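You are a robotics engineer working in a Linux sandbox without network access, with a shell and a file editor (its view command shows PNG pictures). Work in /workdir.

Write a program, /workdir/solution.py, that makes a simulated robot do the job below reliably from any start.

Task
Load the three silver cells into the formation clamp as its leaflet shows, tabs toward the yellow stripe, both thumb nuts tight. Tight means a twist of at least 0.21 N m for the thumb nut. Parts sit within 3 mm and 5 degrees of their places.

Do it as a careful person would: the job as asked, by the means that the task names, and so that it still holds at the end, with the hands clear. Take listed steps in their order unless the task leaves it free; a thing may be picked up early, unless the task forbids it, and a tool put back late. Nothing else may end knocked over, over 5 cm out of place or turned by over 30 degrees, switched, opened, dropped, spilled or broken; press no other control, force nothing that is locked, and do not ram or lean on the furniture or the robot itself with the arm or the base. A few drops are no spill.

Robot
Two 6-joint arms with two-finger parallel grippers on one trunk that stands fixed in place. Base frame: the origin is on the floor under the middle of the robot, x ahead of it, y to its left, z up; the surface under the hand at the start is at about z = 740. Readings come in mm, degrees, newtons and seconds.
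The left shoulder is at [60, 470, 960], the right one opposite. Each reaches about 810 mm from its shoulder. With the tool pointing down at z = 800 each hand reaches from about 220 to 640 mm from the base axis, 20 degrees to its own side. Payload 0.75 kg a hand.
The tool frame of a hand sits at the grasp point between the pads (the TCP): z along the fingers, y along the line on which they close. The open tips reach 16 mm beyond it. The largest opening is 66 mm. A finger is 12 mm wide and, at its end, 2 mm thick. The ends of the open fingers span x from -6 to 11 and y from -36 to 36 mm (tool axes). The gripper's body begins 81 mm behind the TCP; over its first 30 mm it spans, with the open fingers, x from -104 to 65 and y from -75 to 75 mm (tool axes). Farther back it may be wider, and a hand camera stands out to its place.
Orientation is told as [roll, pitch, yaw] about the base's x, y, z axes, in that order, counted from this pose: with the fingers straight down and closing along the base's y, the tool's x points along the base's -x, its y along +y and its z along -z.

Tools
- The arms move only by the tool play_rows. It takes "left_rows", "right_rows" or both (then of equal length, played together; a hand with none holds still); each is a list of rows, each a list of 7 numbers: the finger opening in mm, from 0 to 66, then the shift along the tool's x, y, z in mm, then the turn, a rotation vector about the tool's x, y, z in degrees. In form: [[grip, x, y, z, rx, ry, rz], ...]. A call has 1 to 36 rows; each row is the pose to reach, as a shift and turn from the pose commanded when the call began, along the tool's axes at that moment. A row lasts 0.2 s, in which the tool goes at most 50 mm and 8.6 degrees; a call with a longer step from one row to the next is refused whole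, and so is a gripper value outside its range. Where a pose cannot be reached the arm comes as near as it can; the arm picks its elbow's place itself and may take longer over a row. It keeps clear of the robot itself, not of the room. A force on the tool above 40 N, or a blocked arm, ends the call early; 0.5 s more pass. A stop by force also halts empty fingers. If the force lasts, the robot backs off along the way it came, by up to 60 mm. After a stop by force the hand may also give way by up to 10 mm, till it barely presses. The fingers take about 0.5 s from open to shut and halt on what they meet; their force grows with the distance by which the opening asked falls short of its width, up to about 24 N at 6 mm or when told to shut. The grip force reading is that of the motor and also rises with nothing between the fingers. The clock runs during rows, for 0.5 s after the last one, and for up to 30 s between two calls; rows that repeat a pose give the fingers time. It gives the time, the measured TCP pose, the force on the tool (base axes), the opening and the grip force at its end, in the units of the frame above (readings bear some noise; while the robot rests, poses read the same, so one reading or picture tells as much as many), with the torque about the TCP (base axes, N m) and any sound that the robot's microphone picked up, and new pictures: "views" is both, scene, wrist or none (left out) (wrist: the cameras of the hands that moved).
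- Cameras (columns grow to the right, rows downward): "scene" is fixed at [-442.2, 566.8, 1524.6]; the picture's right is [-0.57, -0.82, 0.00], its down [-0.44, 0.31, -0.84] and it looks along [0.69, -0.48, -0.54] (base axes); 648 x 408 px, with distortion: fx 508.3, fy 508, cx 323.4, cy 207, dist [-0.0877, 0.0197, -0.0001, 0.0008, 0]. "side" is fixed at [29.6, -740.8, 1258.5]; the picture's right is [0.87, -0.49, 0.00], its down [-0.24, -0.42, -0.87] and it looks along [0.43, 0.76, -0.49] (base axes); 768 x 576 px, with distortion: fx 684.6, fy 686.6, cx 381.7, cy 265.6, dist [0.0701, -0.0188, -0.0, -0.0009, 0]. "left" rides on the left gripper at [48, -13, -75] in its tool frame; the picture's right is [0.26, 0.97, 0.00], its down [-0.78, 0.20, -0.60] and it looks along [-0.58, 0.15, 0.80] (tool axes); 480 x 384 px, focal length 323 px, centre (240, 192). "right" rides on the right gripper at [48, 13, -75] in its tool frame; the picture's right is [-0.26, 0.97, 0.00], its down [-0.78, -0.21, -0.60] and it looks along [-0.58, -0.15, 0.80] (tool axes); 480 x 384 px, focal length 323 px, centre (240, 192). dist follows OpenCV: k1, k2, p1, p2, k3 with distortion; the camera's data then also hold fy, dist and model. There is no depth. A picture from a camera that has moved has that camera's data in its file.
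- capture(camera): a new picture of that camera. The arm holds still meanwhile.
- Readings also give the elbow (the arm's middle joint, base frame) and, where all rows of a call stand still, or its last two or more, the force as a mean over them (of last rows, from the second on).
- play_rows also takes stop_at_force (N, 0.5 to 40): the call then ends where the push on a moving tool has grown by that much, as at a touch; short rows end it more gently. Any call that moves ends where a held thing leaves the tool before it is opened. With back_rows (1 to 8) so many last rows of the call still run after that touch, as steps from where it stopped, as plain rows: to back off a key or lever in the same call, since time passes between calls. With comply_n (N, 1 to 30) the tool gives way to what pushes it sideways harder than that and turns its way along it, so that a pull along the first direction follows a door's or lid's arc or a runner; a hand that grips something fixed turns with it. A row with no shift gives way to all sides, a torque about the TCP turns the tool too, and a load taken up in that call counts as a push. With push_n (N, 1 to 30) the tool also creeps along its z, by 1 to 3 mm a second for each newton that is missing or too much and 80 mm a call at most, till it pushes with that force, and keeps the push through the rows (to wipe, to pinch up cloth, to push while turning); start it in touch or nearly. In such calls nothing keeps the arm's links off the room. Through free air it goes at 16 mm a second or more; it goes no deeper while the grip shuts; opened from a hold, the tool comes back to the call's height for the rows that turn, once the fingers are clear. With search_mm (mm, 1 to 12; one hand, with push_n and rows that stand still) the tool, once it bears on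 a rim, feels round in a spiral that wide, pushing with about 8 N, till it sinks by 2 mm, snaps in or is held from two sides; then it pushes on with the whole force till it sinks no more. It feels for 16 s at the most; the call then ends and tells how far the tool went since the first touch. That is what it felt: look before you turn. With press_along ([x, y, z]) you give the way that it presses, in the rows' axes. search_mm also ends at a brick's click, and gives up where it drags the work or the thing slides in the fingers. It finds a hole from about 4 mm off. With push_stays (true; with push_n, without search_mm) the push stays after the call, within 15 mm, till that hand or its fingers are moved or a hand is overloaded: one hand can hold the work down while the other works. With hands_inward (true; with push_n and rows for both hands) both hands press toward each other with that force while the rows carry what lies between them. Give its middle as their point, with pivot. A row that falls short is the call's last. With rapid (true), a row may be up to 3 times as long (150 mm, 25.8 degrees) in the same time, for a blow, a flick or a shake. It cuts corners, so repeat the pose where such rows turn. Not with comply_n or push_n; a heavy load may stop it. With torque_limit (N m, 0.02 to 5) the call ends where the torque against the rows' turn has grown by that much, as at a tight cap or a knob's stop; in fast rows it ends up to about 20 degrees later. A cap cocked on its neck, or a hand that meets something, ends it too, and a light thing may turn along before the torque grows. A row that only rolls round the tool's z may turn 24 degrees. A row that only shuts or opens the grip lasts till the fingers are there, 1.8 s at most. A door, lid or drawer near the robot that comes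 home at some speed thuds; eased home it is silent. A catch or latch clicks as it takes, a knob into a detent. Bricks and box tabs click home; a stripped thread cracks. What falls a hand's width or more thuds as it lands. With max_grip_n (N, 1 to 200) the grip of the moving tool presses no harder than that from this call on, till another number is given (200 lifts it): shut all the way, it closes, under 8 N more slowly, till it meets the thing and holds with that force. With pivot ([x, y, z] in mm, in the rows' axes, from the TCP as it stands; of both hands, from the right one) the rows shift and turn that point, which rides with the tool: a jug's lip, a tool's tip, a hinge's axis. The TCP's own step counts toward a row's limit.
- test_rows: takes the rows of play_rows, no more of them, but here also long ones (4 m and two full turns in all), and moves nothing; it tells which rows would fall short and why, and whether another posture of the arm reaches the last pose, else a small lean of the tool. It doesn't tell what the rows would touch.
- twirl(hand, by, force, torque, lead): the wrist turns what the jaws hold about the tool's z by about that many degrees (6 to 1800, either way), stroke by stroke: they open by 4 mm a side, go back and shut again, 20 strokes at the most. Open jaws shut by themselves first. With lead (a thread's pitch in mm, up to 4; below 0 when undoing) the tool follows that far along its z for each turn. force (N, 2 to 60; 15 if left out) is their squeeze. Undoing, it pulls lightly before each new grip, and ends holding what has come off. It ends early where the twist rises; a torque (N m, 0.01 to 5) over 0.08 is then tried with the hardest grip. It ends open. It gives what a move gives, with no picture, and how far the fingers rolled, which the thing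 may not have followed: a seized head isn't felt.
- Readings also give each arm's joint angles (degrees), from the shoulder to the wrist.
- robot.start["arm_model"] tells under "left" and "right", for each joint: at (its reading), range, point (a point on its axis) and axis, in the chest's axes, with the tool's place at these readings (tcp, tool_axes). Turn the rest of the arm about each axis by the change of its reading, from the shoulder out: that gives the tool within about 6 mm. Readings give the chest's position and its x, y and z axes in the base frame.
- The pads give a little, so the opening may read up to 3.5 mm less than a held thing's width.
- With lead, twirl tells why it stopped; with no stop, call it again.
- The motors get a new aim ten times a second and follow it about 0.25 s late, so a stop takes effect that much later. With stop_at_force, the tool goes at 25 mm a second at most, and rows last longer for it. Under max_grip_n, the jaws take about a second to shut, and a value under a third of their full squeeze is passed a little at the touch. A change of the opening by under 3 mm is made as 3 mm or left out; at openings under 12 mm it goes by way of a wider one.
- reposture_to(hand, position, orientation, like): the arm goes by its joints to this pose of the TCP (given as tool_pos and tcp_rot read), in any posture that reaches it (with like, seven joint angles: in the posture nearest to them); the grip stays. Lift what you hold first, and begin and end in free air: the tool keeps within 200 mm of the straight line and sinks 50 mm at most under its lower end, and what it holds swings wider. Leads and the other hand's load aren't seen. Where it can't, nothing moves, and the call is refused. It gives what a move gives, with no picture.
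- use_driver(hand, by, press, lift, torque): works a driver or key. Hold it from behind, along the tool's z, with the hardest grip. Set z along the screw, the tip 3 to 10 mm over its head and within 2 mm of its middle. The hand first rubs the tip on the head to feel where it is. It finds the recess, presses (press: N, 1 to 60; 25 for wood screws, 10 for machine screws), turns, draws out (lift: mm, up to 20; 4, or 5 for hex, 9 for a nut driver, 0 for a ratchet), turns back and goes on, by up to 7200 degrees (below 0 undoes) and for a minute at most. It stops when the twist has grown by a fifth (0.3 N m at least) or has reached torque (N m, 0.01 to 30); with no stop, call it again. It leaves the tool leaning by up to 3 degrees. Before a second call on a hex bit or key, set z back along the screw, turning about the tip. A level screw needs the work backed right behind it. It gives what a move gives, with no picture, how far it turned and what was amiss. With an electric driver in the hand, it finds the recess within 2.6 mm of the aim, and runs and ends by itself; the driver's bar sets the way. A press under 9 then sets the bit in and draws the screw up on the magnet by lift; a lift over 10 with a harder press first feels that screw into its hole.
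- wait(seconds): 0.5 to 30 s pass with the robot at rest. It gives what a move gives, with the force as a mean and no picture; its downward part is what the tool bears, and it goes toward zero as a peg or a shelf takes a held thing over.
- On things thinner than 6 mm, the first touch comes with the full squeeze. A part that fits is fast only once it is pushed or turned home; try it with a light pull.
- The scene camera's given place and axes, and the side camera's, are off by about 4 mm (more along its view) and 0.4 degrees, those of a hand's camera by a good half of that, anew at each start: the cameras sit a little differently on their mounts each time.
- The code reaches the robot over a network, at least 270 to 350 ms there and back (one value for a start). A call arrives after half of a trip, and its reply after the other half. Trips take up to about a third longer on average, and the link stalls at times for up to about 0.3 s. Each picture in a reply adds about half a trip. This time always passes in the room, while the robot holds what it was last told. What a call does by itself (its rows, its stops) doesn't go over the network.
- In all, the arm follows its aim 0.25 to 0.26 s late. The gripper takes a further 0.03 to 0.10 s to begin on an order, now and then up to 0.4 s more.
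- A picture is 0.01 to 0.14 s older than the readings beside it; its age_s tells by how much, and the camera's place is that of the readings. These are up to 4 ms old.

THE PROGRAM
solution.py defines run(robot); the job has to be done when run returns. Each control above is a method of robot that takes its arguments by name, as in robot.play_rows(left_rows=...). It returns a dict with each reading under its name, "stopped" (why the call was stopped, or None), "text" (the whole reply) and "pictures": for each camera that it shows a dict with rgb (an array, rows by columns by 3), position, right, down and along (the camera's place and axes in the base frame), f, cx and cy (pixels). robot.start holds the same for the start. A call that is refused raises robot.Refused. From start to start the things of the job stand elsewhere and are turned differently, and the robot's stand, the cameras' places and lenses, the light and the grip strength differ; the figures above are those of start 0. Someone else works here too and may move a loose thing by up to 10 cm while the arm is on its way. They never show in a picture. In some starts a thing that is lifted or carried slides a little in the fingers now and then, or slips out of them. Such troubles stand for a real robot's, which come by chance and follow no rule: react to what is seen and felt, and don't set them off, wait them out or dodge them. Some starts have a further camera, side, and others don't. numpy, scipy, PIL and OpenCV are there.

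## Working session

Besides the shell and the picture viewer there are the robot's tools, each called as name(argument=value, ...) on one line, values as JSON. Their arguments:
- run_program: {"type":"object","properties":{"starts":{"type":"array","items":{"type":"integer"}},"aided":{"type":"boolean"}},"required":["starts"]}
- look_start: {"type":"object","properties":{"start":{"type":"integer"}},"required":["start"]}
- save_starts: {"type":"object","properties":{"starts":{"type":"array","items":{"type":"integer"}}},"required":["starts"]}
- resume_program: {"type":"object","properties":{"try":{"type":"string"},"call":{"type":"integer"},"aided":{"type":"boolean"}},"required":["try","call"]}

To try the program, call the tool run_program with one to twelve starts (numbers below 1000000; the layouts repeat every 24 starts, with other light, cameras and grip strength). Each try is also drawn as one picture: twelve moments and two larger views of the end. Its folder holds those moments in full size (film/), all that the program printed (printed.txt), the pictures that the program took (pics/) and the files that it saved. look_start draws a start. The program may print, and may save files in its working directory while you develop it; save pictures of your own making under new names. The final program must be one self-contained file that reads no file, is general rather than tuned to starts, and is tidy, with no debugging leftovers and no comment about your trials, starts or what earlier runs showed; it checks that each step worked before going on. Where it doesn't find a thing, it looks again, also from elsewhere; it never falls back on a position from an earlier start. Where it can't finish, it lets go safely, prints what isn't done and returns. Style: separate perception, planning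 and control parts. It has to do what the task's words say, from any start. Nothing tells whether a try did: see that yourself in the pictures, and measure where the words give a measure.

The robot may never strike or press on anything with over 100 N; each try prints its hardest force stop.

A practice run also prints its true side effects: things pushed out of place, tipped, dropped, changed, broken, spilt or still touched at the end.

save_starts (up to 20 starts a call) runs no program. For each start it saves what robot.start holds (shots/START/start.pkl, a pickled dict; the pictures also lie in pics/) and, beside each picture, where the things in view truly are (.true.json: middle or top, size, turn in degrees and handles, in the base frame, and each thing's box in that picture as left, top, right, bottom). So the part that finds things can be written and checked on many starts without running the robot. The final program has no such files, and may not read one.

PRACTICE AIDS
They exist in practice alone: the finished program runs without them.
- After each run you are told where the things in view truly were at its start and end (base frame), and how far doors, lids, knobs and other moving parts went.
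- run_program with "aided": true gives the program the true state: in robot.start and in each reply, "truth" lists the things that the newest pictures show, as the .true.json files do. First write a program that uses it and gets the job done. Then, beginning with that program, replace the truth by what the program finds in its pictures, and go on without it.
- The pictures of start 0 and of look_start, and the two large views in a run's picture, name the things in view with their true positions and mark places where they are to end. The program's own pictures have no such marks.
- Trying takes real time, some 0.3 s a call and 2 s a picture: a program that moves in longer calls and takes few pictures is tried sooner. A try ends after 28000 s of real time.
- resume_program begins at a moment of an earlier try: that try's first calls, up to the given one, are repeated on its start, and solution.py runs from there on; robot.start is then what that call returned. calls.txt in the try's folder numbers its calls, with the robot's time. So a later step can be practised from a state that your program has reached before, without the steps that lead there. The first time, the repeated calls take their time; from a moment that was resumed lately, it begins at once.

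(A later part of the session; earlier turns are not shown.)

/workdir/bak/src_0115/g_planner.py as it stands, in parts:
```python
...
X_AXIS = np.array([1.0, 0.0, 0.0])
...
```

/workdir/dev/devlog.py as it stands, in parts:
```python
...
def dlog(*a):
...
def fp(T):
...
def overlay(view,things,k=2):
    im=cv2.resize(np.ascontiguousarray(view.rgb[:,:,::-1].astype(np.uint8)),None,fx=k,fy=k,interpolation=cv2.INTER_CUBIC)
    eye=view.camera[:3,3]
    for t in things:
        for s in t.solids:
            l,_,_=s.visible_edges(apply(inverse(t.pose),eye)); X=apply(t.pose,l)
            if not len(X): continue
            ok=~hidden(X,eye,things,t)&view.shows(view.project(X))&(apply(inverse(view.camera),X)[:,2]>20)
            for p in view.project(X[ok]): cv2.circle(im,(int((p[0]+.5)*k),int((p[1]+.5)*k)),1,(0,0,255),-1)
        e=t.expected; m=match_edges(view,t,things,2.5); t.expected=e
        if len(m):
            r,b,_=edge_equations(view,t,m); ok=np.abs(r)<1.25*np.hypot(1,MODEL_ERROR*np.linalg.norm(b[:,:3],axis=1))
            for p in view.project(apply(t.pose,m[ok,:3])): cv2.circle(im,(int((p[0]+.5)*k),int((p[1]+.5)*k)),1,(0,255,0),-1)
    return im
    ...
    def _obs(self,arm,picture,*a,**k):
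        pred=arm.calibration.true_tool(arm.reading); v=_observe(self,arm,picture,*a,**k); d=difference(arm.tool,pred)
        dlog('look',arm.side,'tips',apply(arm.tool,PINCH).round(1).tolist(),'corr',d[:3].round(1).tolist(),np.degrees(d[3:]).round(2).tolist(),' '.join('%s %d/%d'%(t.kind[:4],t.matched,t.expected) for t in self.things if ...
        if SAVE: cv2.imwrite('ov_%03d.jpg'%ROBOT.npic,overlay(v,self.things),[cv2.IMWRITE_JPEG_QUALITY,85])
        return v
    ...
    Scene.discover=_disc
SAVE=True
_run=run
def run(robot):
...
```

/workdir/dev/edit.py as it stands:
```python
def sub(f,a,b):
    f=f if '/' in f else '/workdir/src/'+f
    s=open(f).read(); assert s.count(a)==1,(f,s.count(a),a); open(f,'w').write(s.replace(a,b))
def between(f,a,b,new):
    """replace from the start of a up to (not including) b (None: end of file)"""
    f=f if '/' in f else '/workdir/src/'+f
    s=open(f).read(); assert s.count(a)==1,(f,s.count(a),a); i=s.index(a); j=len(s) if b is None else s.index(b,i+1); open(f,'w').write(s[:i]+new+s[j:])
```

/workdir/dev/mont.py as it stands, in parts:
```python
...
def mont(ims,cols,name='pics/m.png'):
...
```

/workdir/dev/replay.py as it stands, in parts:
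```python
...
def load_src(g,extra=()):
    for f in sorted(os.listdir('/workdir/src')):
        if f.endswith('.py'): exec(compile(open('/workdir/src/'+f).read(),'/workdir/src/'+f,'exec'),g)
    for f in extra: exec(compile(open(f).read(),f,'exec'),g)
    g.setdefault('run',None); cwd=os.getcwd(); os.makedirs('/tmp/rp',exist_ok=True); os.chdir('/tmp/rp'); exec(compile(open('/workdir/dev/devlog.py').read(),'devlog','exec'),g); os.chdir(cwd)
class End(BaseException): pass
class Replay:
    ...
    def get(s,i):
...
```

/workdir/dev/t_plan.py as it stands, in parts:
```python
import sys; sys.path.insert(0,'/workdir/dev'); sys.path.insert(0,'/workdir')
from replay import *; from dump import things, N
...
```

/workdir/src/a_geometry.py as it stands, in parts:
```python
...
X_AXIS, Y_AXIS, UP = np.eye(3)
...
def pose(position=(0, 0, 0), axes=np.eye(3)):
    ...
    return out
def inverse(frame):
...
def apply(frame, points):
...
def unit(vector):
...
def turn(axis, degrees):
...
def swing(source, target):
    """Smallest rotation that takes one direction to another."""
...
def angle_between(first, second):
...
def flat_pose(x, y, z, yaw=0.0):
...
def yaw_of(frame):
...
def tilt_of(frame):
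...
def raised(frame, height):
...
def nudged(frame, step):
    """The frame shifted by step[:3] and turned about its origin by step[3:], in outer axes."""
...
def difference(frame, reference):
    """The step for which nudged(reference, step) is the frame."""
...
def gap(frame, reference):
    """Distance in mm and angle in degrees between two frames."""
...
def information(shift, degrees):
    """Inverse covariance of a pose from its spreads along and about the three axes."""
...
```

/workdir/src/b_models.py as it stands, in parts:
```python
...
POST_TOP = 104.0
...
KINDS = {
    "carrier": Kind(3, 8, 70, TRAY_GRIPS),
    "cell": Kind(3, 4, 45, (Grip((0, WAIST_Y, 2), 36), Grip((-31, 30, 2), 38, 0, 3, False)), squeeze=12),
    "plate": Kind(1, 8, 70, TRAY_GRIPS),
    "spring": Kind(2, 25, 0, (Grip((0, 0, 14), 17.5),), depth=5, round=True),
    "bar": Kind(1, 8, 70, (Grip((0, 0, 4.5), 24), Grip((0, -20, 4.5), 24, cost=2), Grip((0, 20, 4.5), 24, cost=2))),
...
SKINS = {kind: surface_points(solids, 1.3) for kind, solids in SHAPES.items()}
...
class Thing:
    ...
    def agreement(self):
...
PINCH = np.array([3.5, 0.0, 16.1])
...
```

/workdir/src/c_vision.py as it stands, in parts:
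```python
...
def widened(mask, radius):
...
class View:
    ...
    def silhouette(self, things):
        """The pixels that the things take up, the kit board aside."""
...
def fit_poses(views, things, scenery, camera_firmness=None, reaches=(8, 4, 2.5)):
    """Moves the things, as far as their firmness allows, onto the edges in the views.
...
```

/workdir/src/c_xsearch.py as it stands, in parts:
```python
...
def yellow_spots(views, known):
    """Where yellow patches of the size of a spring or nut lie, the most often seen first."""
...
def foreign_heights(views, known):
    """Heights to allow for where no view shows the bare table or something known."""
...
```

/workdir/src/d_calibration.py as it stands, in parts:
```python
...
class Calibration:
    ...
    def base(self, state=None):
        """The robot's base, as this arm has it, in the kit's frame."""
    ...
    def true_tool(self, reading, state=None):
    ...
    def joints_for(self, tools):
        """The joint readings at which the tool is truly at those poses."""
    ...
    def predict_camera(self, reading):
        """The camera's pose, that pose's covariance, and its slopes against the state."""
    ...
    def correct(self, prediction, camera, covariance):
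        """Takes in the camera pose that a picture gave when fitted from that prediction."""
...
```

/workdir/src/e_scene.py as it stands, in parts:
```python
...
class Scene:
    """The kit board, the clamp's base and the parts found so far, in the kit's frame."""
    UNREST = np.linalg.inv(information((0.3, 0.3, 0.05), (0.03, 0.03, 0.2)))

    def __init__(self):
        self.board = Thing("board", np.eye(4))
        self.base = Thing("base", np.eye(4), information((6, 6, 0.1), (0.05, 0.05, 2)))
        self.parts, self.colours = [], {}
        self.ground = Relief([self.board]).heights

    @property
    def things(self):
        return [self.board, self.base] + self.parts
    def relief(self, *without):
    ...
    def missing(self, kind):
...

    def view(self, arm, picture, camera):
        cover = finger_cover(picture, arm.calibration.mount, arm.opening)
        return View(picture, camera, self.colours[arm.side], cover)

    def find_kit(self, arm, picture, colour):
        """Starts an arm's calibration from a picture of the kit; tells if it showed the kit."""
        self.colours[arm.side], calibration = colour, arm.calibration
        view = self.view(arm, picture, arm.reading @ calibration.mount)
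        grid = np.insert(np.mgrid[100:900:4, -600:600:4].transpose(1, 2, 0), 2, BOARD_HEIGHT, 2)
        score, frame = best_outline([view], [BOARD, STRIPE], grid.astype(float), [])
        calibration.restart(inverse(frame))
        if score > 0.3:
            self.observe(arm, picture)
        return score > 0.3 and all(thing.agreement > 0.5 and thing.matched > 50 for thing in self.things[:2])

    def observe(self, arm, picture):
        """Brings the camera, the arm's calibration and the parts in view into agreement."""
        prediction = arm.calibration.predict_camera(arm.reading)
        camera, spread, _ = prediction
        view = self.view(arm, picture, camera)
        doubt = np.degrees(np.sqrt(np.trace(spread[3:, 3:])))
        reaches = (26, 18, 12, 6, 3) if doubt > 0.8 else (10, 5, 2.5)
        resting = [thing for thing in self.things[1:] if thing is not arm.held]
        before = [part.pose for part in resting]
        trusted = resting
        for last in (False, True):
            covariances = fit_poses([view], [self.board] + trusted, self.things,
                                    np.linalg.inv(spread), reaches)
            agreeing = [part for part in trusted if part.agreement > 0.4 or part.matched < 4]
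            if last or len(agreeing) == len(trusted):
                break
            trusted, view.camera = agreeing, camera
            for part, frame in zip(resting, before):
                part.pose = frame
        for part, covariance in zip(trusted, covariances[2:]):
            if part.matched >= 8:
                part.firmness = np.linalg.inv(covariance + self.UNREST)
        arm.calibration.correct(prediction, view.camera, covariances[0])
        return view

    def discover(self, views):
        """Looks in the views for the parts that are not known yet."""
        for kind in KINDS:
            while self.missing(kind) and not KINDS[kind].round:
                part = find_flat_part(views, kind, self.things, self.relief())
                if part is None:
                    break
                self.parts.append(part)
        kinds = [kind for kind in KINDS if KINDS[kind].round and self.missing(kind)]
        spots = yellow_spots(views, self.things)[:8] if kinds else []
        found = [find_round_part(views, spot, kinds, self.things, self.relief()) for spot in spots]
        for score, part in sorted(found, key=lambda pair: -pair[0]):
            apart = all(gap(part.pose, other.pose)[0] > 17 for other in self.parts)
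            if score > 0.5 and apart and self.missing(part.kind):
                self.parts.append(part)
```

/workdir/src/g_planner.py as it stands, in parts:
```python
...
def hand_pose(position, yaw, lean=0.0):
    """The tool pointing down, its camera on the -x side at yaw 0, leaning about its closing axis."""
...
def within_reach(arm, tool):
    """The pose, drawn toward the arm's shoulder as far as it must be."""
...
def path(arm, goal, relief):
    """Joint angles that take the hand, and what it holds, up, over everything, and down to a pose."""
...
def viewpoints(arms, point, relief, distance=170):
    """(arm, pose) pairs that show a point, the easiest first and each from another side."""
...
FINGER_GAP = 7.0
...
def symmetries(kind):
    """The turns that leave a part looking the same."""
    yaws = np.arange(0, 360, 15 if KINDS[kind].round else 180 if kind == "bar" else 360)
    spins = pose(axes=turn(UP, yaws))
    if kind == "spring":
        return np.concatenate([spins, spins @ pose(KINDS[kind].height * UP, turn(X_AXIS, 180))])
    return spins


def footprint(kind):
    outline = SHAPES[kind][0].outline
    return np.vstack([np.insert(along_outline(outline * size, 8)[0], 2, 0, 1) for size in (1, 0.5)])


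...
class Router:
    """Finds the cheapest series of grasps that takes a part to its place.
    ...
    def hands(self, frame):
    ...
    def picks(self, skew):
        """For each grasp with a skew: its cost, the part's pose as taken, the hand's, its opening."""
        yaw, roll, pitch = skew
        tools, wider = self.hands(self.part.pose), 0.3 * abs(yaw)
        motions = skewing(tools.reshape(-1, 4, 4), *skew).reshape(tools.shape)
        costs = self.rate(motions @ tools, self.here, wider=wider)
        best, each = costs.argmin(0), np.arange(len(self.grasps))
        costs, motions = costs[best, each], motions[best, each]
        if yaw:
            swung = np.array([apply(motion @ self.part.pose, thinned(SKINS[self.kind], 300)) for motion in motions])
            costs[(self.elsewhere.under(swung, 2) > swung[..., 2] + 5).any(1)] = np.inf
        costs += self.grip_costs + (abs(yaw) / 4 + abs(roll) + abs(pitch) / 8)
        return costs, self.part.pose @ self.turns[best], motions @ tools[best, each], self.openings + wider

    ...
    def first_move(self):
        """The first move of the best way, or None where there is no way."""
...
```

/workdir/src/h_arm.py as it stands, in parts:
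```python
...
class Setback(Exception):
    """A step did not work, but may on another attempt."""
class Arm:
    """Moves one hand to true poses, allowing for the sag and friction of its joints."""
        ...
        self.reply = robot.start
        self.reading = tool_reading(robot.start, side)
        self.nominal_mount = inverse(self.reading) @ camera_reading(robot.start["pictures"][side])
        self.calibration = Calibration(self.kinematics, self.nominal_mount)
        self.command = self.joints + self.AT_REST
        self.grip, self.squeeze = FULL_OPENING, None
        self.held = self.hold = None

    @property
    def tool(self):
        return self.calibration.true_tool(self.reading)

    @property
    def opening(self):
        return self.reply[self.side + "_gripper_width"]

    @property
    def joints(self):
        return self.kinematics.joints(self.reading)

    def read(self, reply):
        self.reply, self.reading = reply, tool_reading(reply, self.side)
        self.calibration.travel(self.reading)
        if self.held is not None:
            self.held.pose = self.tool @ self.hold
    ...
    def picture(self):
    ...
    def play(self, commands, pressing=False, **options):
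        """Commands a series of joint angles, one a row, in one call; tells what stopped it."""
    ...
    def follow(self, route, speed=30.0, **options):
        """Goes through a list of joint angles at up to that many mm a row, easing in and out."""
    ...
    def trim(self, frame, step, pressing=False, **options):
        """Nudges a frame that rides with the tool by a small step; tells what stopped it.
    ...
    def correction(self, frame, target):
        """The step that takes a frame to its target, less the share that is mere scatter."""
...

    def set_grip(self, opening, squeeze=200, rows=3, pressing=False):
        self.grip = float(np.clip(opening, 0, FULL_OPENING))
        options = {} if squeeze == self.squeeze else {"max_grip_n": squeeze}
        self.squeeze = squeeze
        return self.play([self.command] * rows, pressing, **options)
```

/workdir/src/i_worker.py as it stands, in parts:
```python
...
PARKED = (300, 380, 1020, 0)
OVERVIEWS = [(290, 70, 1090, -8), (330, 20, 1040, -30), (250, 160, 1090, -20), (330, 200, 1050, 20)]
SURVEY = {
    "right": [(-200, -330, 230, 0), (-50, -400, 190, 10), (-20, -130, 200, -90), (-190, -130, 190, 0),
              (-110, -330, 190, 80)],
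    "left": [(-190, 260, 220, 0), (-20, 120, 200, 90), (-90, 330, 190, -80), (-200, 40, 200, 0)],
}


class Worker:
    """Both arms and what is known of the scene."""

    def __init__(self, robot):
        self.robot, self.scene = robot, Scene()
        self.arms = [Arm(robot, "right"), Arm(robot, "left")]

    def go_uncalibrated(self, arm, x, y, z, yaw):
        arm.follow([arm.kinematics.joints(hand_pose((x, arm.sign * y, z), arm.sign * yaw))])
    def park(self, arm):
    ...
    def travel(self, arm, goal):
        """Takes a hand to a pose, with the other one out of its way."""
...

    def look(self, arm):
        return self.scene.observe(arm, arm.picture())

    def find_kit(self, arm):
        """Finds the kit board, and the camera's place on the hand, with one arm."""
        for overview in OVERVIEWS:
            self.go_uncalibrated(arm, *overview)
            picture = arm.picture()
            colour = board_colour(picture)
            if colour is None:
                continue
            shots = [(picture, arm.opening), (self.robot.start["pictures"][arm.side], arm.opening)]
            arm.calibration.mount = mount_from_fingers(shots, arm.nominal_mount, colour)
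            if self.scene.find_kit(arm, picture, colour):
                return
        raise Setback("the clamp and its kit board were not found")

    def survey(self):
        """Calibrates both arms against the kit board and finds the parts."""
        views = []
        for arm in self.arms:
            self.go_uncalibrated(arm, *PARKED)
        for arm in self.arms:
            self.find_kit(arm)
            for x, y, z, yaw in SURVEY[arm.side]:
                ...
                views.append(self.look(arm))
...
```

```bash
cd /workdir && python3 - <<'E'
import sys; sys.path.insert(0,'dev')
from edit import *
sub('h_arm.py','''    def set_grip(self''','''    def glide(self, goal, speed=15.0):
        """Takes the tool straight to a pose close by."""
        start = self.tool
        step = difference(goal, start)
        joints = self.calibration.joints_for(np.array([nudged(start, step * n / 6) for n in range(7)]))
        self.follow(self.joints + joints[1:] - joints[0], speed)

    def rise(self, height, direction=UP):
        self.glide(within_reach(self, pose(height * direction) @ self.tool))

    def miss(self, frame, target, span):
        """How far sideways a frame that rides with the tool is off its target, out to a span."""
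        step = difference(target, self.tool @ frame)
        swing_out = np.cross(step[3:], span * target[:3, 1])
        return max(np.linalg.norm((step[:3] + side * swing_out)[:2]) for side in (-1, 1))

    def align(self, frame, target, span, tolerance, tries=7):
        """Trims until a frame that rides with the tool is near its target; tells if it is."""
        for n in range(tries + 1):
            step = self.correction(frame, target)
            if self.miss(frame, target, span) < tolerance * (1 + n / 10) and abs(step[2]) < 2:
                return True
            if n < tries:
                self.trim(frame, step)
        return False

    def sink(self, frame, target, near=1.0, push=7.0, tries=10, spread=0.0, patience=None):
        """Lowers a frame toward a target, and tells how many mm short of it it stays.

        Where it is held up, the aim goes at most push mm deeper and feels about by the spread.
        """
        owed, limit = np.zeros(6), np.r_[3, 3, push, np.radians([2, 2, 1.5])]
        stalled = 0
        for n in range(tries):
            before = self.tool @ frame
            if before[2, 3] - target[2, 3] < near or stalled == patience:
                break
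            step = self.correction(frame, target)
            step[2] = max(step[2] - 1, -4)
            if stalled:
                step[:2] += spread * np.array([np.cos(2.4 * n), np.sin(2.4 * n)])
            wanted = np.clip(owed + step, -limit, limit)
            self.trim(frame, wanted - owed, pressing=True)
            owed = wanted - difference(self.tool @ frame, before)
            stalled = stalled + 1 if owed[2] < -0.7 * push else 0
        return (self.tool @ frame)[2, 3] - target[2, 3]

    def relax(self):
        """Takes back what the command lies beyond the joints' friction."""
        lead = self.command - self.joints
        eased = np.clip(lead, self.TURNING_DOWN - 0.15, self.TURNING_UP + 0.15)
        if np.abs(eased - lead).max() > 0.1:
            self.play([self.joints + eased] * 2)

    def set_grip(self''')
between('e_scene.py','    def observe(self','    def discover','''    def follow_held(self, arm, view):
        """Finds how the part in the hand lies in it, and masks it out of the view."""
        part, tool = arm.held, view.camera @ inverse(arm.calibration.mount)
        part.pose = tool @ arm.hold
        lever = np.eye(6)
        lever[:3, 3:] = np.cross(apply(tool, PINCH) - part.pose[:3, 3], np.eye(3))
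        lever = np.kron(np.eye(2), tool[:3, :3].T) @ lever
        part.firmness = lever.T @ self.IN_HAND @ lever
        fit_poses([view], [part], self.things, reaches=(14, 7, 3))
        arm.hold = inverse(tool) @ part.pose
        view.covered = view.covered | widened(view.silhouette([part]), 3)

    def observe(self, arm, picture):
        """Brings the camera, the arm's calibration and the parts in view into agreement."""
        prediction = arm.calibration.predict_camera(arm.reading)
        camera, spread, _ = prediction
        view = self.view(arm, picture, camera)
        if arm.held is not None:
            self.follow_held(arm, view)
        doubt = np.degrees(np.sqrt(np.trace(spread[3:, 3:])))
        reaches = (26, 18, 12, 6, 3) if doubt > 0.8 else (10, 5, 2.5)
        resting = [thing for thing in self.things[1:] if thing is not arm.held]
        before = [part.pose for part in resting]
        trusted = resting
        for last in (False, True):
            covariances = fit_poses([view], [self.board] + trusted, [self.board] + resting,
                                    np.linalg.inv(spread), reaches)
            agreeing = [part for part in trusted if part.agreement > 0.4 or part.matched < 4]
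            if last or len(agreeing) == len(trusted):
                break
            trusted, view.camera = agreeing, camera
            for part, frame in zip(resting, before):
                part.pose = frame
        for part, covariance in zip(trusted, covariances[2:]):
            if part.matched >= 8:
                part.firmness = np.linalg.inv(covariance + self.UNREST)
        for part in resting:
            if part.placed and (part not in trusted or part.matched < 30):
                part.pose = self.base.pose @ inverse(before[0]) @ part.pose
        arm.calibration.correct(prediction, view.camera, covariances[0])
        arm.read(arm.reply)
        return view

''')
sub('e_scene.py','''(0.03, 0.03, 0.2)))
''','''(0.03, 0.03, 0.2)))
    IN_HAND = information((3, 0.8, 2.5), (1.5, 6, 1.5))
''')
between('i_worker.py','SURVEY = {','class Worker','''SURVEY = {
    "right": [(-110, -330, 190, 80), (-190, -130, 190, 0), (-20, -130, 200, -90), (-50, -360, 190, 10),
              (-210, -300, 220, 0)],
    "left": [(-90, 330, 190, -80), (-200, 40, 200, 0), (-20, 120, 200, 90), (-190, 260, 220, 0)],
}


''')
sub('i_worker.py','class Worker:','class Lookout:')
between('i_worker.py','    def look(self','    def find_kit','''    def look(self, arm):
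        """Takes a picture; parts that are not where they were are looked for in it."""
        view = self.scene.observe(arm, arm.picture())
        gone = [part for part in self.scene.parts if part is not arm.held and not part.placed
                and part.expected > 40 and part.agreement < 0.2]
        if gone:
            self.scene.forget(gone)
            self.scene.discover([view])
        return view

    def inspect(self, point, views=1, distance=170, first=0):
        """Looks at a point from that many sides."""
        for arm, tool in viewpoints(self.arms, point, self.scene.relief(), distance)[first:first + views]:
            self.travel(arm, tool)
            yield self.look(arm)

''')
between('i_worker.py','    def survey(self',None,'''    def sweep_kit(self, arm, shift=(0, 0, 0), twist=0):
        """An arm's views of its half of the kit."""
        views = []
        for x, y, z, yaw in SURVEY[arm.side]:
            self.travel(arm, pose(shift) @ hand_pose((x, y, z), yaw + twist))
            views.append(self.look(arm))
        return views

    def examine(self, views):
        """Finds missing parts in the views, with a closer look at yellow spots that stay unexplained."""
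        self.scene.discover(views)
        for spot in yellow_spots(views, self.scene.things)[:3]:
            if self.scene.missing("spring") or self.scene.missing("nut"):
                self.scene.discover(views + list(self.inspect(spot, views=2, distance=150)))

    def survey(self):
        """Calibrates both arms against the kit board and finds the parts."""
        views = []
        for arm in self.arms:
            self.go_uncalibrated(arm, *PARKED)
        for arm in self.arms:
            self.find_kit(arm)
            views += self.sweep_kit(arm)
            self.park(arm)
        self.scene.discover(views)
        self.scene.ground = np.maximum(self.scene.ground, foreign_heights(views, self.scene.things))
        self.examine(views)

    def search(self):
        """Looks for missing parts: where things were last seen, then all over, also from elsewhere."""
        while self.scene.last_seen:
            place = self.scene.last_seen.pop()
            if self.scene.incomplete:
                self.examine(list(self.inspect(place, views=2, distance=260)))
        for shift, twist in (((0, 0, 0), 0), ((-25, 30, 30), 30), ((15, -30, 30), -30)):
            if self.scene.incomplete:
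                self.examine([view for arm in self.arms for view in self.sweep_kit(arm, shift, twist)])


''')
sub('e_scene.py','''        self.parts, self.colours = [], {}
''','''        self.parts, self.last_seen, self.colours = [], [], {}
''')
sub('e_scene.py','''    def view(self''','''    @property
    def incomplete(self):
        return any(self.missing(kind) for kind in KINDS)

    def forget(self, parts):
        self.parts = [part for part in self.parts if part not in parts]
        self.last_seen += [part.pose[:3, 3] * (1, 1, 0) for part in parts]

    def view(self''')
E
cat > src/j_skills.py <<'E'
# ======================================================================
# Control: handling the parts
# ======================================================================

UNSURE = information((3, 3, 0.6), (0.8, 0.8, 3))
UNSURE_TIPPED = information((3, 3, 2), (7, 7, 7))
TIPS = pose(PINCH)


class Handler(Lookout):
    """Picks parts up and puts them down."""

    def sight(self, arm, part):
        """Looks afresh at a part that is about to be picked."""
        part.firmness = UNSURE if tilt_of(part.pose) < 3 else UNSURE_TIPPED
        view = self.look(arm)
        if part in self.scene.parts and (part.agreement < 0.45 or part.matched < 12):
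            self.scene.forget([part])
            self.scene.discover([view])
        if part not in self.scene.parts:
            raise Setback(f"the {part.kind} is not where it was")

    def pick(self, move):
        arm, part, spec, grip = move.grasp.arm, move.part, KINDS[move.part.kind], move.grasp.grip
        part.pose = move.source
        closing = (part.pose @ move.approach)[:3, 1]
        upward = unit(UP - closing * closing[2])

        def hand(height):
            return pose(height * upward) @ part.pose @ move.approach

        arm.grip, hover = move.opening, spec.height - grip.point[2] + spec.depth + 7
        self.travel(arm, hand(45))
        self.sight(arm, part)
        arm.glide(hand(hover))
        self.sight(arm, part)
        arm.align(TIPS, hand(hover) @ TIPS, 30, 1.5)
        arm.glide(hand(4), 6)
        short = arm.sink(TIPS, hand(0) @ TIPS, near=0.7, patience=1)
        if short > 3:
            raise Setback(f"the fingers did not get down beside the {part.kind}")
        arm.relax()
        arm.set_grip(0, spec.squeeze, rows=4)
        if not -5 < arm.opening - grip.width < 3:
            raise Setback(f"the fingers closed to {arm.opening:.0f} mm on the {part.kind}")
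        arm.held, arm.hold = part, pinched(inverse(arm.tool) @ part.pose, move.grasp)
        arm.rise(28, upward)
        self.watch(arm)

    def watch(self, arm):
        """Looks with a part in the hand, and checks that it is still there."""
        self.look(arm)
        if arm.opening < min(grip.width for grip in KINDS[arm.held.kind].grips) - 8:
            raise Setback(f"the {arm.held.kind} slipped out of the fingers")

    def release(self, arm, opening, height=30):
        """Lets go of a part that bears on something, and rises from it."""
        arm.relax()
        part, arm.held = arm.held, None
        arm.set_grip(opening, rows=3)
        part.firmness = UNSURE
        arm.rise(height)

    def put(self, move):
        """Sets the part in the hand down on the kit board."""
        arm, part = move.grasp.arm, move.part
        tool = move.destination @ move.grasp.tool

        def hand(height):
            lowest = apply(tool @ arm.hold, SKINS[part.kind])[:, 2].min()
            return raised(tool, height - lowest)

        self.travel(arm, hand(20))
        self.watch(arm)
        arm.glide(hand(4), 8)
        arm.sink(TIPS, raised(tool, -2) @ TIPS, patience=1)
        part.pose = pose(part.pose[:3, 3] * (1, 1, 0), swing(part.pose[:3, 2], move.destination[:3, 2]) @ part.pose[:3, :3])
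        if move.destination[2, 2] < 0:
            part.pose = raised(part.pose, KINDS[part.kind].height)
        self.release(arm, move.grasp.grip.width + 2 * FINGER_GAP, 45)
        self.sight(arm, part)

    def thread(self, move, place):
        """Lowers the part in the hand over the posts, down to its place."""
        arm, part, spec = move.grasp.arm, move.part, KINDS[move.part.kind]
        turned = inverse(place()) @ move.destination

        def over(height):
            return raised(place(), height - place()[2, 3]) @ turned

        self.travel(arm, over(POST_TOP + 16) @ inverse(arm.hold))
        self.watch(arm)
        arm.glide(over(POST_TOP + 5) @ inverse(arm.hold))
        for _ in range(2):
            self.watch(arm)
            arm.align(arm.hold, over(POST_TOP + 5), spec.span, 1.0)
        short = arm.sink(arm.hold, over(POST_TOP - 12), tries=14, spread=1.5)
        self.watch(arm)
        if short > 5:
            raise Setback(f"the {part.kind} did not go onto the posts")
        arm.glide(over(place()[2, 3] + 5) @ inverse(arm.hold), 8)
        self.watch(arm)
        short = arm.sink(arm.hold, over(place()[2, 3] - 3), patience=2) - 3
        if short > 3:
            raise Setback(f"the {part.kind} stuck on the posts")
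        part.pose, part.placed = raised(part.pose, place()[2, 3] - over(0)[2, 3] * 0 - part.pose[2, 3] + (move.destination[2, 3] - place()[2, 3])), True
        self.release(arm, move.grasp.grip.width + 2 * FINGER_GAP)
        self.look(arm)

    def seat(self, move, place):
        """Lowers the cell in the hand into its carrier's pocket."""
        arm, part, spec = move.grasp.arm, move.part, KINDS[move.part.kind]
        self.travel(arm, raised(place(), 35) @ inverse(arm.hold))
        self.watch(arm)
        arm.glide(raised(place(), 7) @ inverse(arm.hold))
        for _ in range(2):
            self.watch(arm)
            arm.align(arm.hold, raised(place(), 7), spec.span, 0.8)
        arm.sink(arm.hold, raised(place(), -3), patience=2)
        self.watch(arm)
        part.placed = True
        self.release(arm, move.grasp.grip.width + 2 * FINGER_GAP)
        self.look(arm)


# ======================================================================
# Control: the job
# ======================================================================

# The leaflet's steps: the part, and its y and height on the clamp's base.
STEPS = [("carrier", 0, 14), ("cell", 0, 22), ("carrier", 0, 26), ("cell", 0, 34), ("carrier", 0, 38),
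         ("cell", 0, 46), ("plate", 0, 50), ("spring", 70, 58), ("spring", -70, 58), ("bar", 0, 83),
         ("nut", 70, 91), ("nut", -70, 91)]


class Worker(Handler):
    """Carries out the leaflet's steps."""

    def plan(self, kind, goal):
        if self.scene.missing(kind):
            self.search()
        moves = [Router(self.arms, self.scene, part, goal).first_move()
                 for part in self.scene.parts if part.kind == kind and not part.placed]
        moves = [move for move in moves if move]
        if not moves:
            raise Setback(f"no {kind} was found within reach")
        return min(moves, key=lambda move: move.cost)

    def do_step(self, kind, y, z):
        carriers = [part for part in self.scene.parts if part.kind == "carrier" and part.placed]

        def place():
            under = max(carriers, key=lambda part: part.pose[2, 3]) if kind == "cell" else self.scene.base
            return flat_pose(*apply(under.pose, (0, y, 0))[:2], z, yaw_of(under.pose))

        for _ in range(5):
            move = self.plan(kind, place())
            self.pick(move)
            if move.final:
                return self.seat(move, place) if kind == "cell" else self.thread(move, place)
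            self.put(move)


def run(robot):
    worker = Worker(robot)
    worker.survey()
    for step in STEPS:
        worker.do_step(*step)
E
python3 - <<'E'
import sys; sys.path.insert(0,'/workdir/dev')
from edit import *
sub('j_skills.py',"        part.pose, part.placed = raised(part.pose, place()[2, 3] - over(0)[2, 3] * 0 - part.pose[2, 3] + (move.destination[2, 3] - place()[2, 3])), True","        part.pose, part.placed = raised(part.pose, -short), True")
sub('j_skills.py','''        part.pose = pose(part.pose[:3, 3] * (1, 1, 0), swing(part.pose[:3, 2], move.destination[:3, 2]) @ part.pose[:3, :3])
        if move.destination[2, 2] < 0:
            part.pose = raised(part.pose, KINDS[part.kind].height)
''','''        part.pose = pose(part.pose[:3, 3] * (1, 1, 0), swing(part.pose[:3, 2], UP) @ part.pose[:3, :3])
''')
# flips only where the part lies
sub('g_planner.py','''    spins = pose(axes=turn(UP, yaws))
    if kind == "spring":
        return np.concatenate([spins, spins @ pose(KINDS[kind].height * UP, turn(X_AXIS, 180))])
    return spins
''','''    return pose(axes=turn(UP, yaws))
''')
sub('g_planner.py','''        tools, wider = self.hands(self.part.pose), 0.3 * abs(yaw)
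''','''        sources = self.part.pose @ self.turns
        if self.kind == "spring":
            sources = np.concatenate([sources, sources @ pose(KINDS["spring"].height * UP, turn(X_AXIS, 180))])
        tools, wider = sources[:, None] @ self.tools, 0.3 * abs(yaw)
''')
sub('g_planner.py','return costs, self.part.pose @ self.turns[best], motions','return costs, sources[best], motions')
sub('g_planner.py','''def footprint(kind):''','''def pinched(hold, grasp):
    """A part's pose in the tool's frame once the pads have centred it and squared it up."""
    across, point = grasp.tool[:3, 1], apply(hold, grasp.grip.point)
    axes = swing(hold[:3, :3] @ across, Y_AXIS) @ hold[:3, :3]
    return pose(point * (1, 0, 1) - axes @ grasp.grip.point, axes)


def footprint(kind):''')
s=open('/workdir/dev/devlog.py').read()
s=s.replace("SAVE=True\n",'''    def _wrap(cls,name,fmt):
        f=getattr(cls,name)
        def g(self,*a,**k):
            n=len(ROBOT.log); r=f(self,*a,**k); dlog(name,fmt(self,r,*a,**k),'(%d calls)'%(len(ROBOT.log)-n)); return r
        setattr(cls,name,g)
    def _err(arm,frame,target):
        d=-difference(target,arm.tool@frame); return '%s %s'%(d[:3].round(1).tolist(),np.degrees(d[3:]).round(1).tolist())
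    _wrap(Arm,'align',lambda s,r,fr,t,*a,**k:'%s %s'%(r,_err(s,fr,t)))
    _wrap(Arm,'sink',lambda s,r,fr,t,*a,**k:'%s z=%.1f F=%s'%(_err(s,fr,t),(s.tool@fr)[2,3],s.reply[s.side+'_wrist_force']))
    _wrap(Arm,'set_grip',lambda s,r,*a,**k:'%s -> %.1f f=%.1f'%(a,s.opening,s.reply[s.side+'_grip_force']))
    _wrap(Worker,'plan',lambda s,m,*a,**k:'=== %s %s grip%s lean %.0f skew %.0f cost %.1f final %s %s -> %s'%(m.part.kind,m.grasp.arm.side,m.grasp.grip.point,angle_between(m.grasp.tool[:3,2],-UP),gap(m.approach,m.grasp.tool)[1],m.cost,m.final,fp(m.source),fp(m.destination)))
    _fh=Scene.follow_held
    def _held(self,arm,view):
        h=arm.hold; _fh(self,arm,view); d=difference(arm.hold,h); dlog('  held %d/%d change'%(arm.held.matched,arm.held.expected),d[:3].round(1).tolist(),np.degrees(d[3:]).round(1).tolist(),'open %.1f'%arm.opening)
    Scene.follow_held=_held
    _trim=Arm.trim
    def _tr(self,frame,step,*a,**k):
        b=self.tool@frame; r=_trim(self,frame,step,*a,**k); d=difference(self.tool@frame,b)
        print('[%d] trim'%(len(ROBOT.log)-1),step[:3].round(1).tolist(),np.degrees(step[3:]).round(1).tolist(),'got',d[:3].round(1).tolist(),np.degrees(d[3:]).round(1).tolist(),'at',fp(self.tool@frame),'lead',(self.command-self.joints).round(2).tolist(),self.reply[self.side+'_wrist_force'],file=_FINE); return r
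    Arm.trim=_tr
    _FINE=open('fine.txt','w',buffering=1)
    def ckpt(w,tag=''):
        import io
        class P(_pickle.Pickler):
            def persistent_id(s,o):
                if o is ROBOT: return 'robot'
                if isinstance(o,type) and globals().get(o.__name__) is o and o.__module__==Worker.__module__: return o.__name__
        g=w.scene.ground; w.scene.ground=g.astype(np.float16); b=io.BytesIO(); P(b).dump(w); w.scene.ground=g
        import zlib; n=len(ROBOT.log)-1+OFFSET; open('ck_%04d.bin'%n,'wb').write(zlib.compress(b.getvalue())); dlog('CKPT',n,tag)
    def restore(path):
        import io,zlib
        global OFFSET
        class U(_pickle.Unpickler):
            def persistent_load(s,p): return ROBOT if p=='robot' else globals()[p]
        w=U(io.BytesIO(zlib.decompress(open(path,'rb').read()))).load(); w.scene.ground=w.scene.ground.astype(np.float32); OFFSET=int(path[-8:-4]); globals()['W']=w; return w
    _ds=Worker.do_step
    def _step(self,*a): ckpt(self,a); return _ds(self,*a)
    Worker.do_step=_step
OFFSET=0
SAVE=True
''')
s=s.replace("""' '.join('%s %d/%d'%(t.kind[:4],t.matched,t.expected) for t in self.things if t.expected>7))""","""' '.join('%s %d/%d'%(t.kind[:3],t.matched,t.expected) for t in self.things if t.expected>15),'|',' '.join(t.kind[:3]+fp(t.pose) for t in self.things[1:] if (t is arm.held or t.placed or t is self.base) and t.matched>25))""")
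s=s.replace("""'tips',apply(arm.tool,PINCH).round(1).tolist(),'corr',d[:3].round(1).tolist(),np.degrees(d[3:]).round(2).tolist()""","""'(%.0f %.0f %.0f)'%tuple(apply(arm.tool,PINCH)),'corr %.1f %.1f %.1f'%tuple(d[:3])""").replace("dlog('look',arm.side,","dlog('look',arm.side[0],")
s=s.replace("        e=t.expected; m=match_edges","        e=t.expected; m=match_edges")
s=s.replace("pred=arm.calibration.true_tool(arm.reading); v=_observe","pred=arm.calibration.true_tool(arm.reading); v=_observe")
s=s.replace("overlay(v,self.things),[cv2","overlay(self.view(arm,picture,v.camera),self.things),[cv2")
open('/workdir/dev/devlog.py','w').write(s)
E
cat > dev/exp7.py <<'E'
def run(robot):
    w=Worker(robot); w.survey()
    for step in STEPS[:4]: w.do_step(*step)
E
cat > dev/ov.py <<'E'
import sys,glob,cv2; sys.path.insert(0,'/workdir/dev')
from mont import mont
run,cols,k=sys.argv[1],int(sys.argv[2]),float(sys.argv[3]); ims=[]
for n in sys.argv[4:]:
    im=cv2.resize(cv2.imread('%s/ov_%03d.jpg'%(run,int(n))),None,fx=k,fy=k,interpolation=cv2.INTER_AREA); cv2.putText(im,n,(4,18),0,.6,(0,255,255),2); ims.append(im)
mont(ims,cols,'/workdir/pics/m.png')
E
./build.sh dev/exp7.py dev/devlog.py; python3 dev/t_plan.py 11
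```

```text
11 4s ca:[6]Ll20 ce:[4]R12 ca:[6]Ll20 ce:[3]R16 ca:[6]Ll20 ce:[3]R16 pl:[27]Re28s8+R24 sp:[6]L24 sp:[0]R8 ba:[4]R20 nu:[6]R28 nu:[0]R4
```

run_program(starts=[11,12])

```text
start 11: the program crashed; ended at 125 s after 64 calls; force stops 0; side effects: clamp carrier2 is still touched; picture: runs/014_start11/film.png
truly, at the start (base frame, mm): cell carrier middle [357.0, 185.0, 754.0], turned -90.0 degrees; bare pouch cell middle [346.0, -205.0, 758.0], turned -90.0 degrees; cell carrier middle [465.0, 185.0, 754.0], turned -90.0 degrees; bare pouch cell middle [454.0, -205.0, 758.0], turned -90.0 degrees; cell carrier middle [573.0, 185.0, 754.0], turned -90.0 degrees; bare pouch cell middle [562.0, -205.0, 758.0], turned -90.0 degrees; pressure plate middle [585.0, -30.0, 752.0], turned -90.0 degrees; die spring middle [335.0, -339.0, 760.0], turned -123.0 degrees; die spring middle [398.0, -117.0, 760.0], turned 74.0 degrees; bridge bar middle [340.0, -30.0, 752.0], turned -90.0 degrees; thumb nut middle [469.0, -335.0, 755.0], turned 178.0 degrees; thumb nut middle [594.0, -342.0, 755.0], turned -25.0 degrees; clamp base middle [471.0, -30.0, 800.0], turned -90.0 degrees; clamp kit board middle [465.0, -30.0, 748.0], turned -90.0 degrees; work t-shirt middle [484.0, -494.0, 786.0], its own corners (two of the hem, then the upper outer ends) [[442.0, -591.0, 742.0], [460.0, -560.0, 741.0], [523.0, -591.0, 770.0], [510.0, -589.0, 744.0]], the middle of its top edge [506.0, -435.0, 819.0], 12% lying open
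truly, at the end (base frame, mm): cell carrier middle [357.0, 185.0, 754.0], turned -90.0 degrees; bare pouch cell middle [346.0, -205.0, 758.0], turned -90.0 degrees; cell carrier middle [465.0, 185.0, 754.0], turned -90.0 degrees; bare pouch cell middle [454.0, -205.0, 758.0], turned -90.0 degrees; cell carrier middle [475.0, -33.0, 857.0], turned -90.0 degrees; bare pouch cell middle [562.0, -205.0, 758.0], turned -90.0 degrees; pressure plate middle [585.0, -30.0, 752.0], turned -90.0 degrees; die spring middle [335.0, -339.0, 760.0], turned -123.0 degrees; die spring middle [398.0, -117.0, 760.0], turned 74.0 degrees; bridge bar middle [340.0, -30.0, 752.0], turned -90.0 degrees; thumb nut middle [469.0, -335.0, 755.0], turned 178.0 degrees; thumb nut middle [594.0, -342.0, 755.0], turned -25.0 degrees; clamp base middle [471.0, -30.0, 800.0], turned -90.0 degrees; clamp kit board middle [465.0, -30.0, 748.0], turned -90.0 degrees; work t-shirt middle [484.0, -494.0, 786.0], its own corners (two of the hem, then the upper outer ends) [[442.0, -591.0, 742.0], [460.0, -560.0, 741.0], [523.0, -591.0, 770.0], [510.0, -589.0, 744.0]], the middle of its top edge [506.0, -435.0, 819.0], 12% lying open; clamp leaflet middle [785.0, -81.0, 873.0], turned -92.0 degrees
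cpu 16
Traceback (most recent call last):
  File "solution.py", line 1905, in run
    try: _run(r)
         ~~~~^^^
  File "solution.py", line 1814, in run
    for step in STEPS[:4]: w.do_step(*step)
                           ~~~~~~~~~^^^^^^^
  File "solution.py", line 1898, in _step
    def _step(self,*a): ckpt(self,a); return _ds(self,*a)
                                             ~~~^^^^^^^^^
  File "solution.py", line 1803, in do_step
    return self.seat(move, place) if kind == "cell" else self.thread(move, place)
                                                         ~~~~~~~~~~~^^^^^^^^^^^^^
  File "solution.py", line 1743, in thread
    raise Setback(f"the {part.kind} did not go onto the posts")
<run_path>.Setback: the carrier did not go onto the posts

start 12: the program crashed; ended at 60 s after 27 calls; force stops 0; side effects: none; picture: runs/014_start12/film.png
truly, at the start (base frame, mm): cell carrier middle [307.0, 135.0, 754.0], turned -90.0 degrees; bare pouch cell middle [296.0, -255.0, 758.0], turned -90.0 degrees; cell carrier middle [415.0, 135.0, 754.0], turned -90.0 degrees; bare pouch cell middle [404.0, -255.0, 758.0], turned -90.0 degrees; cell carrier middle [571.0, 157.0, 754.0], turned -84.0 degrees; bare pouch cell middle [512.0, -255.0, 758.0], turned -90.0 degrees; pressure plate middle [576.0, -104.0, 752.0], turned -88.0 degrees; die spring middle [231.0, -85.0, 752.0], turned -167.0 degrees; die spring middle [594.0, -313.0, 752.0], turned 149.0 degrees; bridge bar middle [290.0, -80.0, 752.0], turned -90.0 degrees; thumb nut middle [397.0, -386.0, 755.0], turned 31.0 degrees; thumb nut middle [496.0, -375.0, 755.0], turned 163.0 degrees; clamp base middle [421.0, -80.0, 800.0], turned -90.0 degrees; clamp kit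 board middle [415.0, -80.0, 748.0], turned -90.0 degrees; knurled nut middle [542.0, 400.0, 795.0], turned -90.0 degrees; stop bar middle [593.0, 400.0, 836.0], turned -90.0 degrees
truly, at the end (base frame, mm): cell carrier middle [307.0, 135.0, 754.0], turned -90.0 degrees; bare pouch cell middle [296.0, -255.0, 758.0], turned -90.0 degrees; cell carrier middle [415.0, 135.0, 754.0], turned -90.0 degrees; bare pouch cell middle [404.0, -255.0, 758.0], turned -90.0 degrees; cell carrier middle [571.0, 157.0, 754.0], turned -84.0 degrees; bare pouch cell middle [512.0, -255.0, 758.0], turned -90.0 degrees; pressure plate middle [576.0, -104.0, 752.0], turned -88.0 degrees; die spring middle [231.0, -85.0, 752.0], turned -167.0 degrees; die spring middle [594.0, -313.0, 752.0], turned 149.0 degrees; bridge bar middle [290.0, -80.0, 752.0], turned -90.0 degrees; thumb nut middle [397.0, -386.0, 755.0], turned 31.0 degrees; thumb nut middle [496.0, -375.0, 755.0], turned 163.0 degrees; work t-shirt middle [434.0, -544.0, 786.0], its own corners (two of the hem, then the upper outer ends) [[392.0, -641.0, 742.0], [410.0, -610.0, 741.0], [473.0, -641.0, 770.0], [460.0, -639.0, 744.0]], the middle of its top edge [456.0, -485.0, 819.0], 12% lying open; knurled nut middle [542.0, 400.0, 795.0], turned -90.0 degrees; clamp base middle [421.0, -80.0, 800.0], turned -90.0 degrees; stop bar middle [593.0, 400.0, 836.0], turned -90.0 degrees
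cpu 7
Traceback (most recent call last):
  File "solution.py", line 1905, in run
    try: _run(r)
         ~~~~^^^
  File "solution.py", line 1813, in run
    w=Worker(robot); w.survey()
                     ~~~~~~~~^^
  File "solution.py", line 1628, in survey
    self.find_kit(arm)
    ~~~~~~~~~~~~~^^^^^
  File "solution.py", line 1605, in find_kit
    raise Setback("the clamp and its kit board were not found")
<run_path>.Setback: the clamp and its kit board were not found
```

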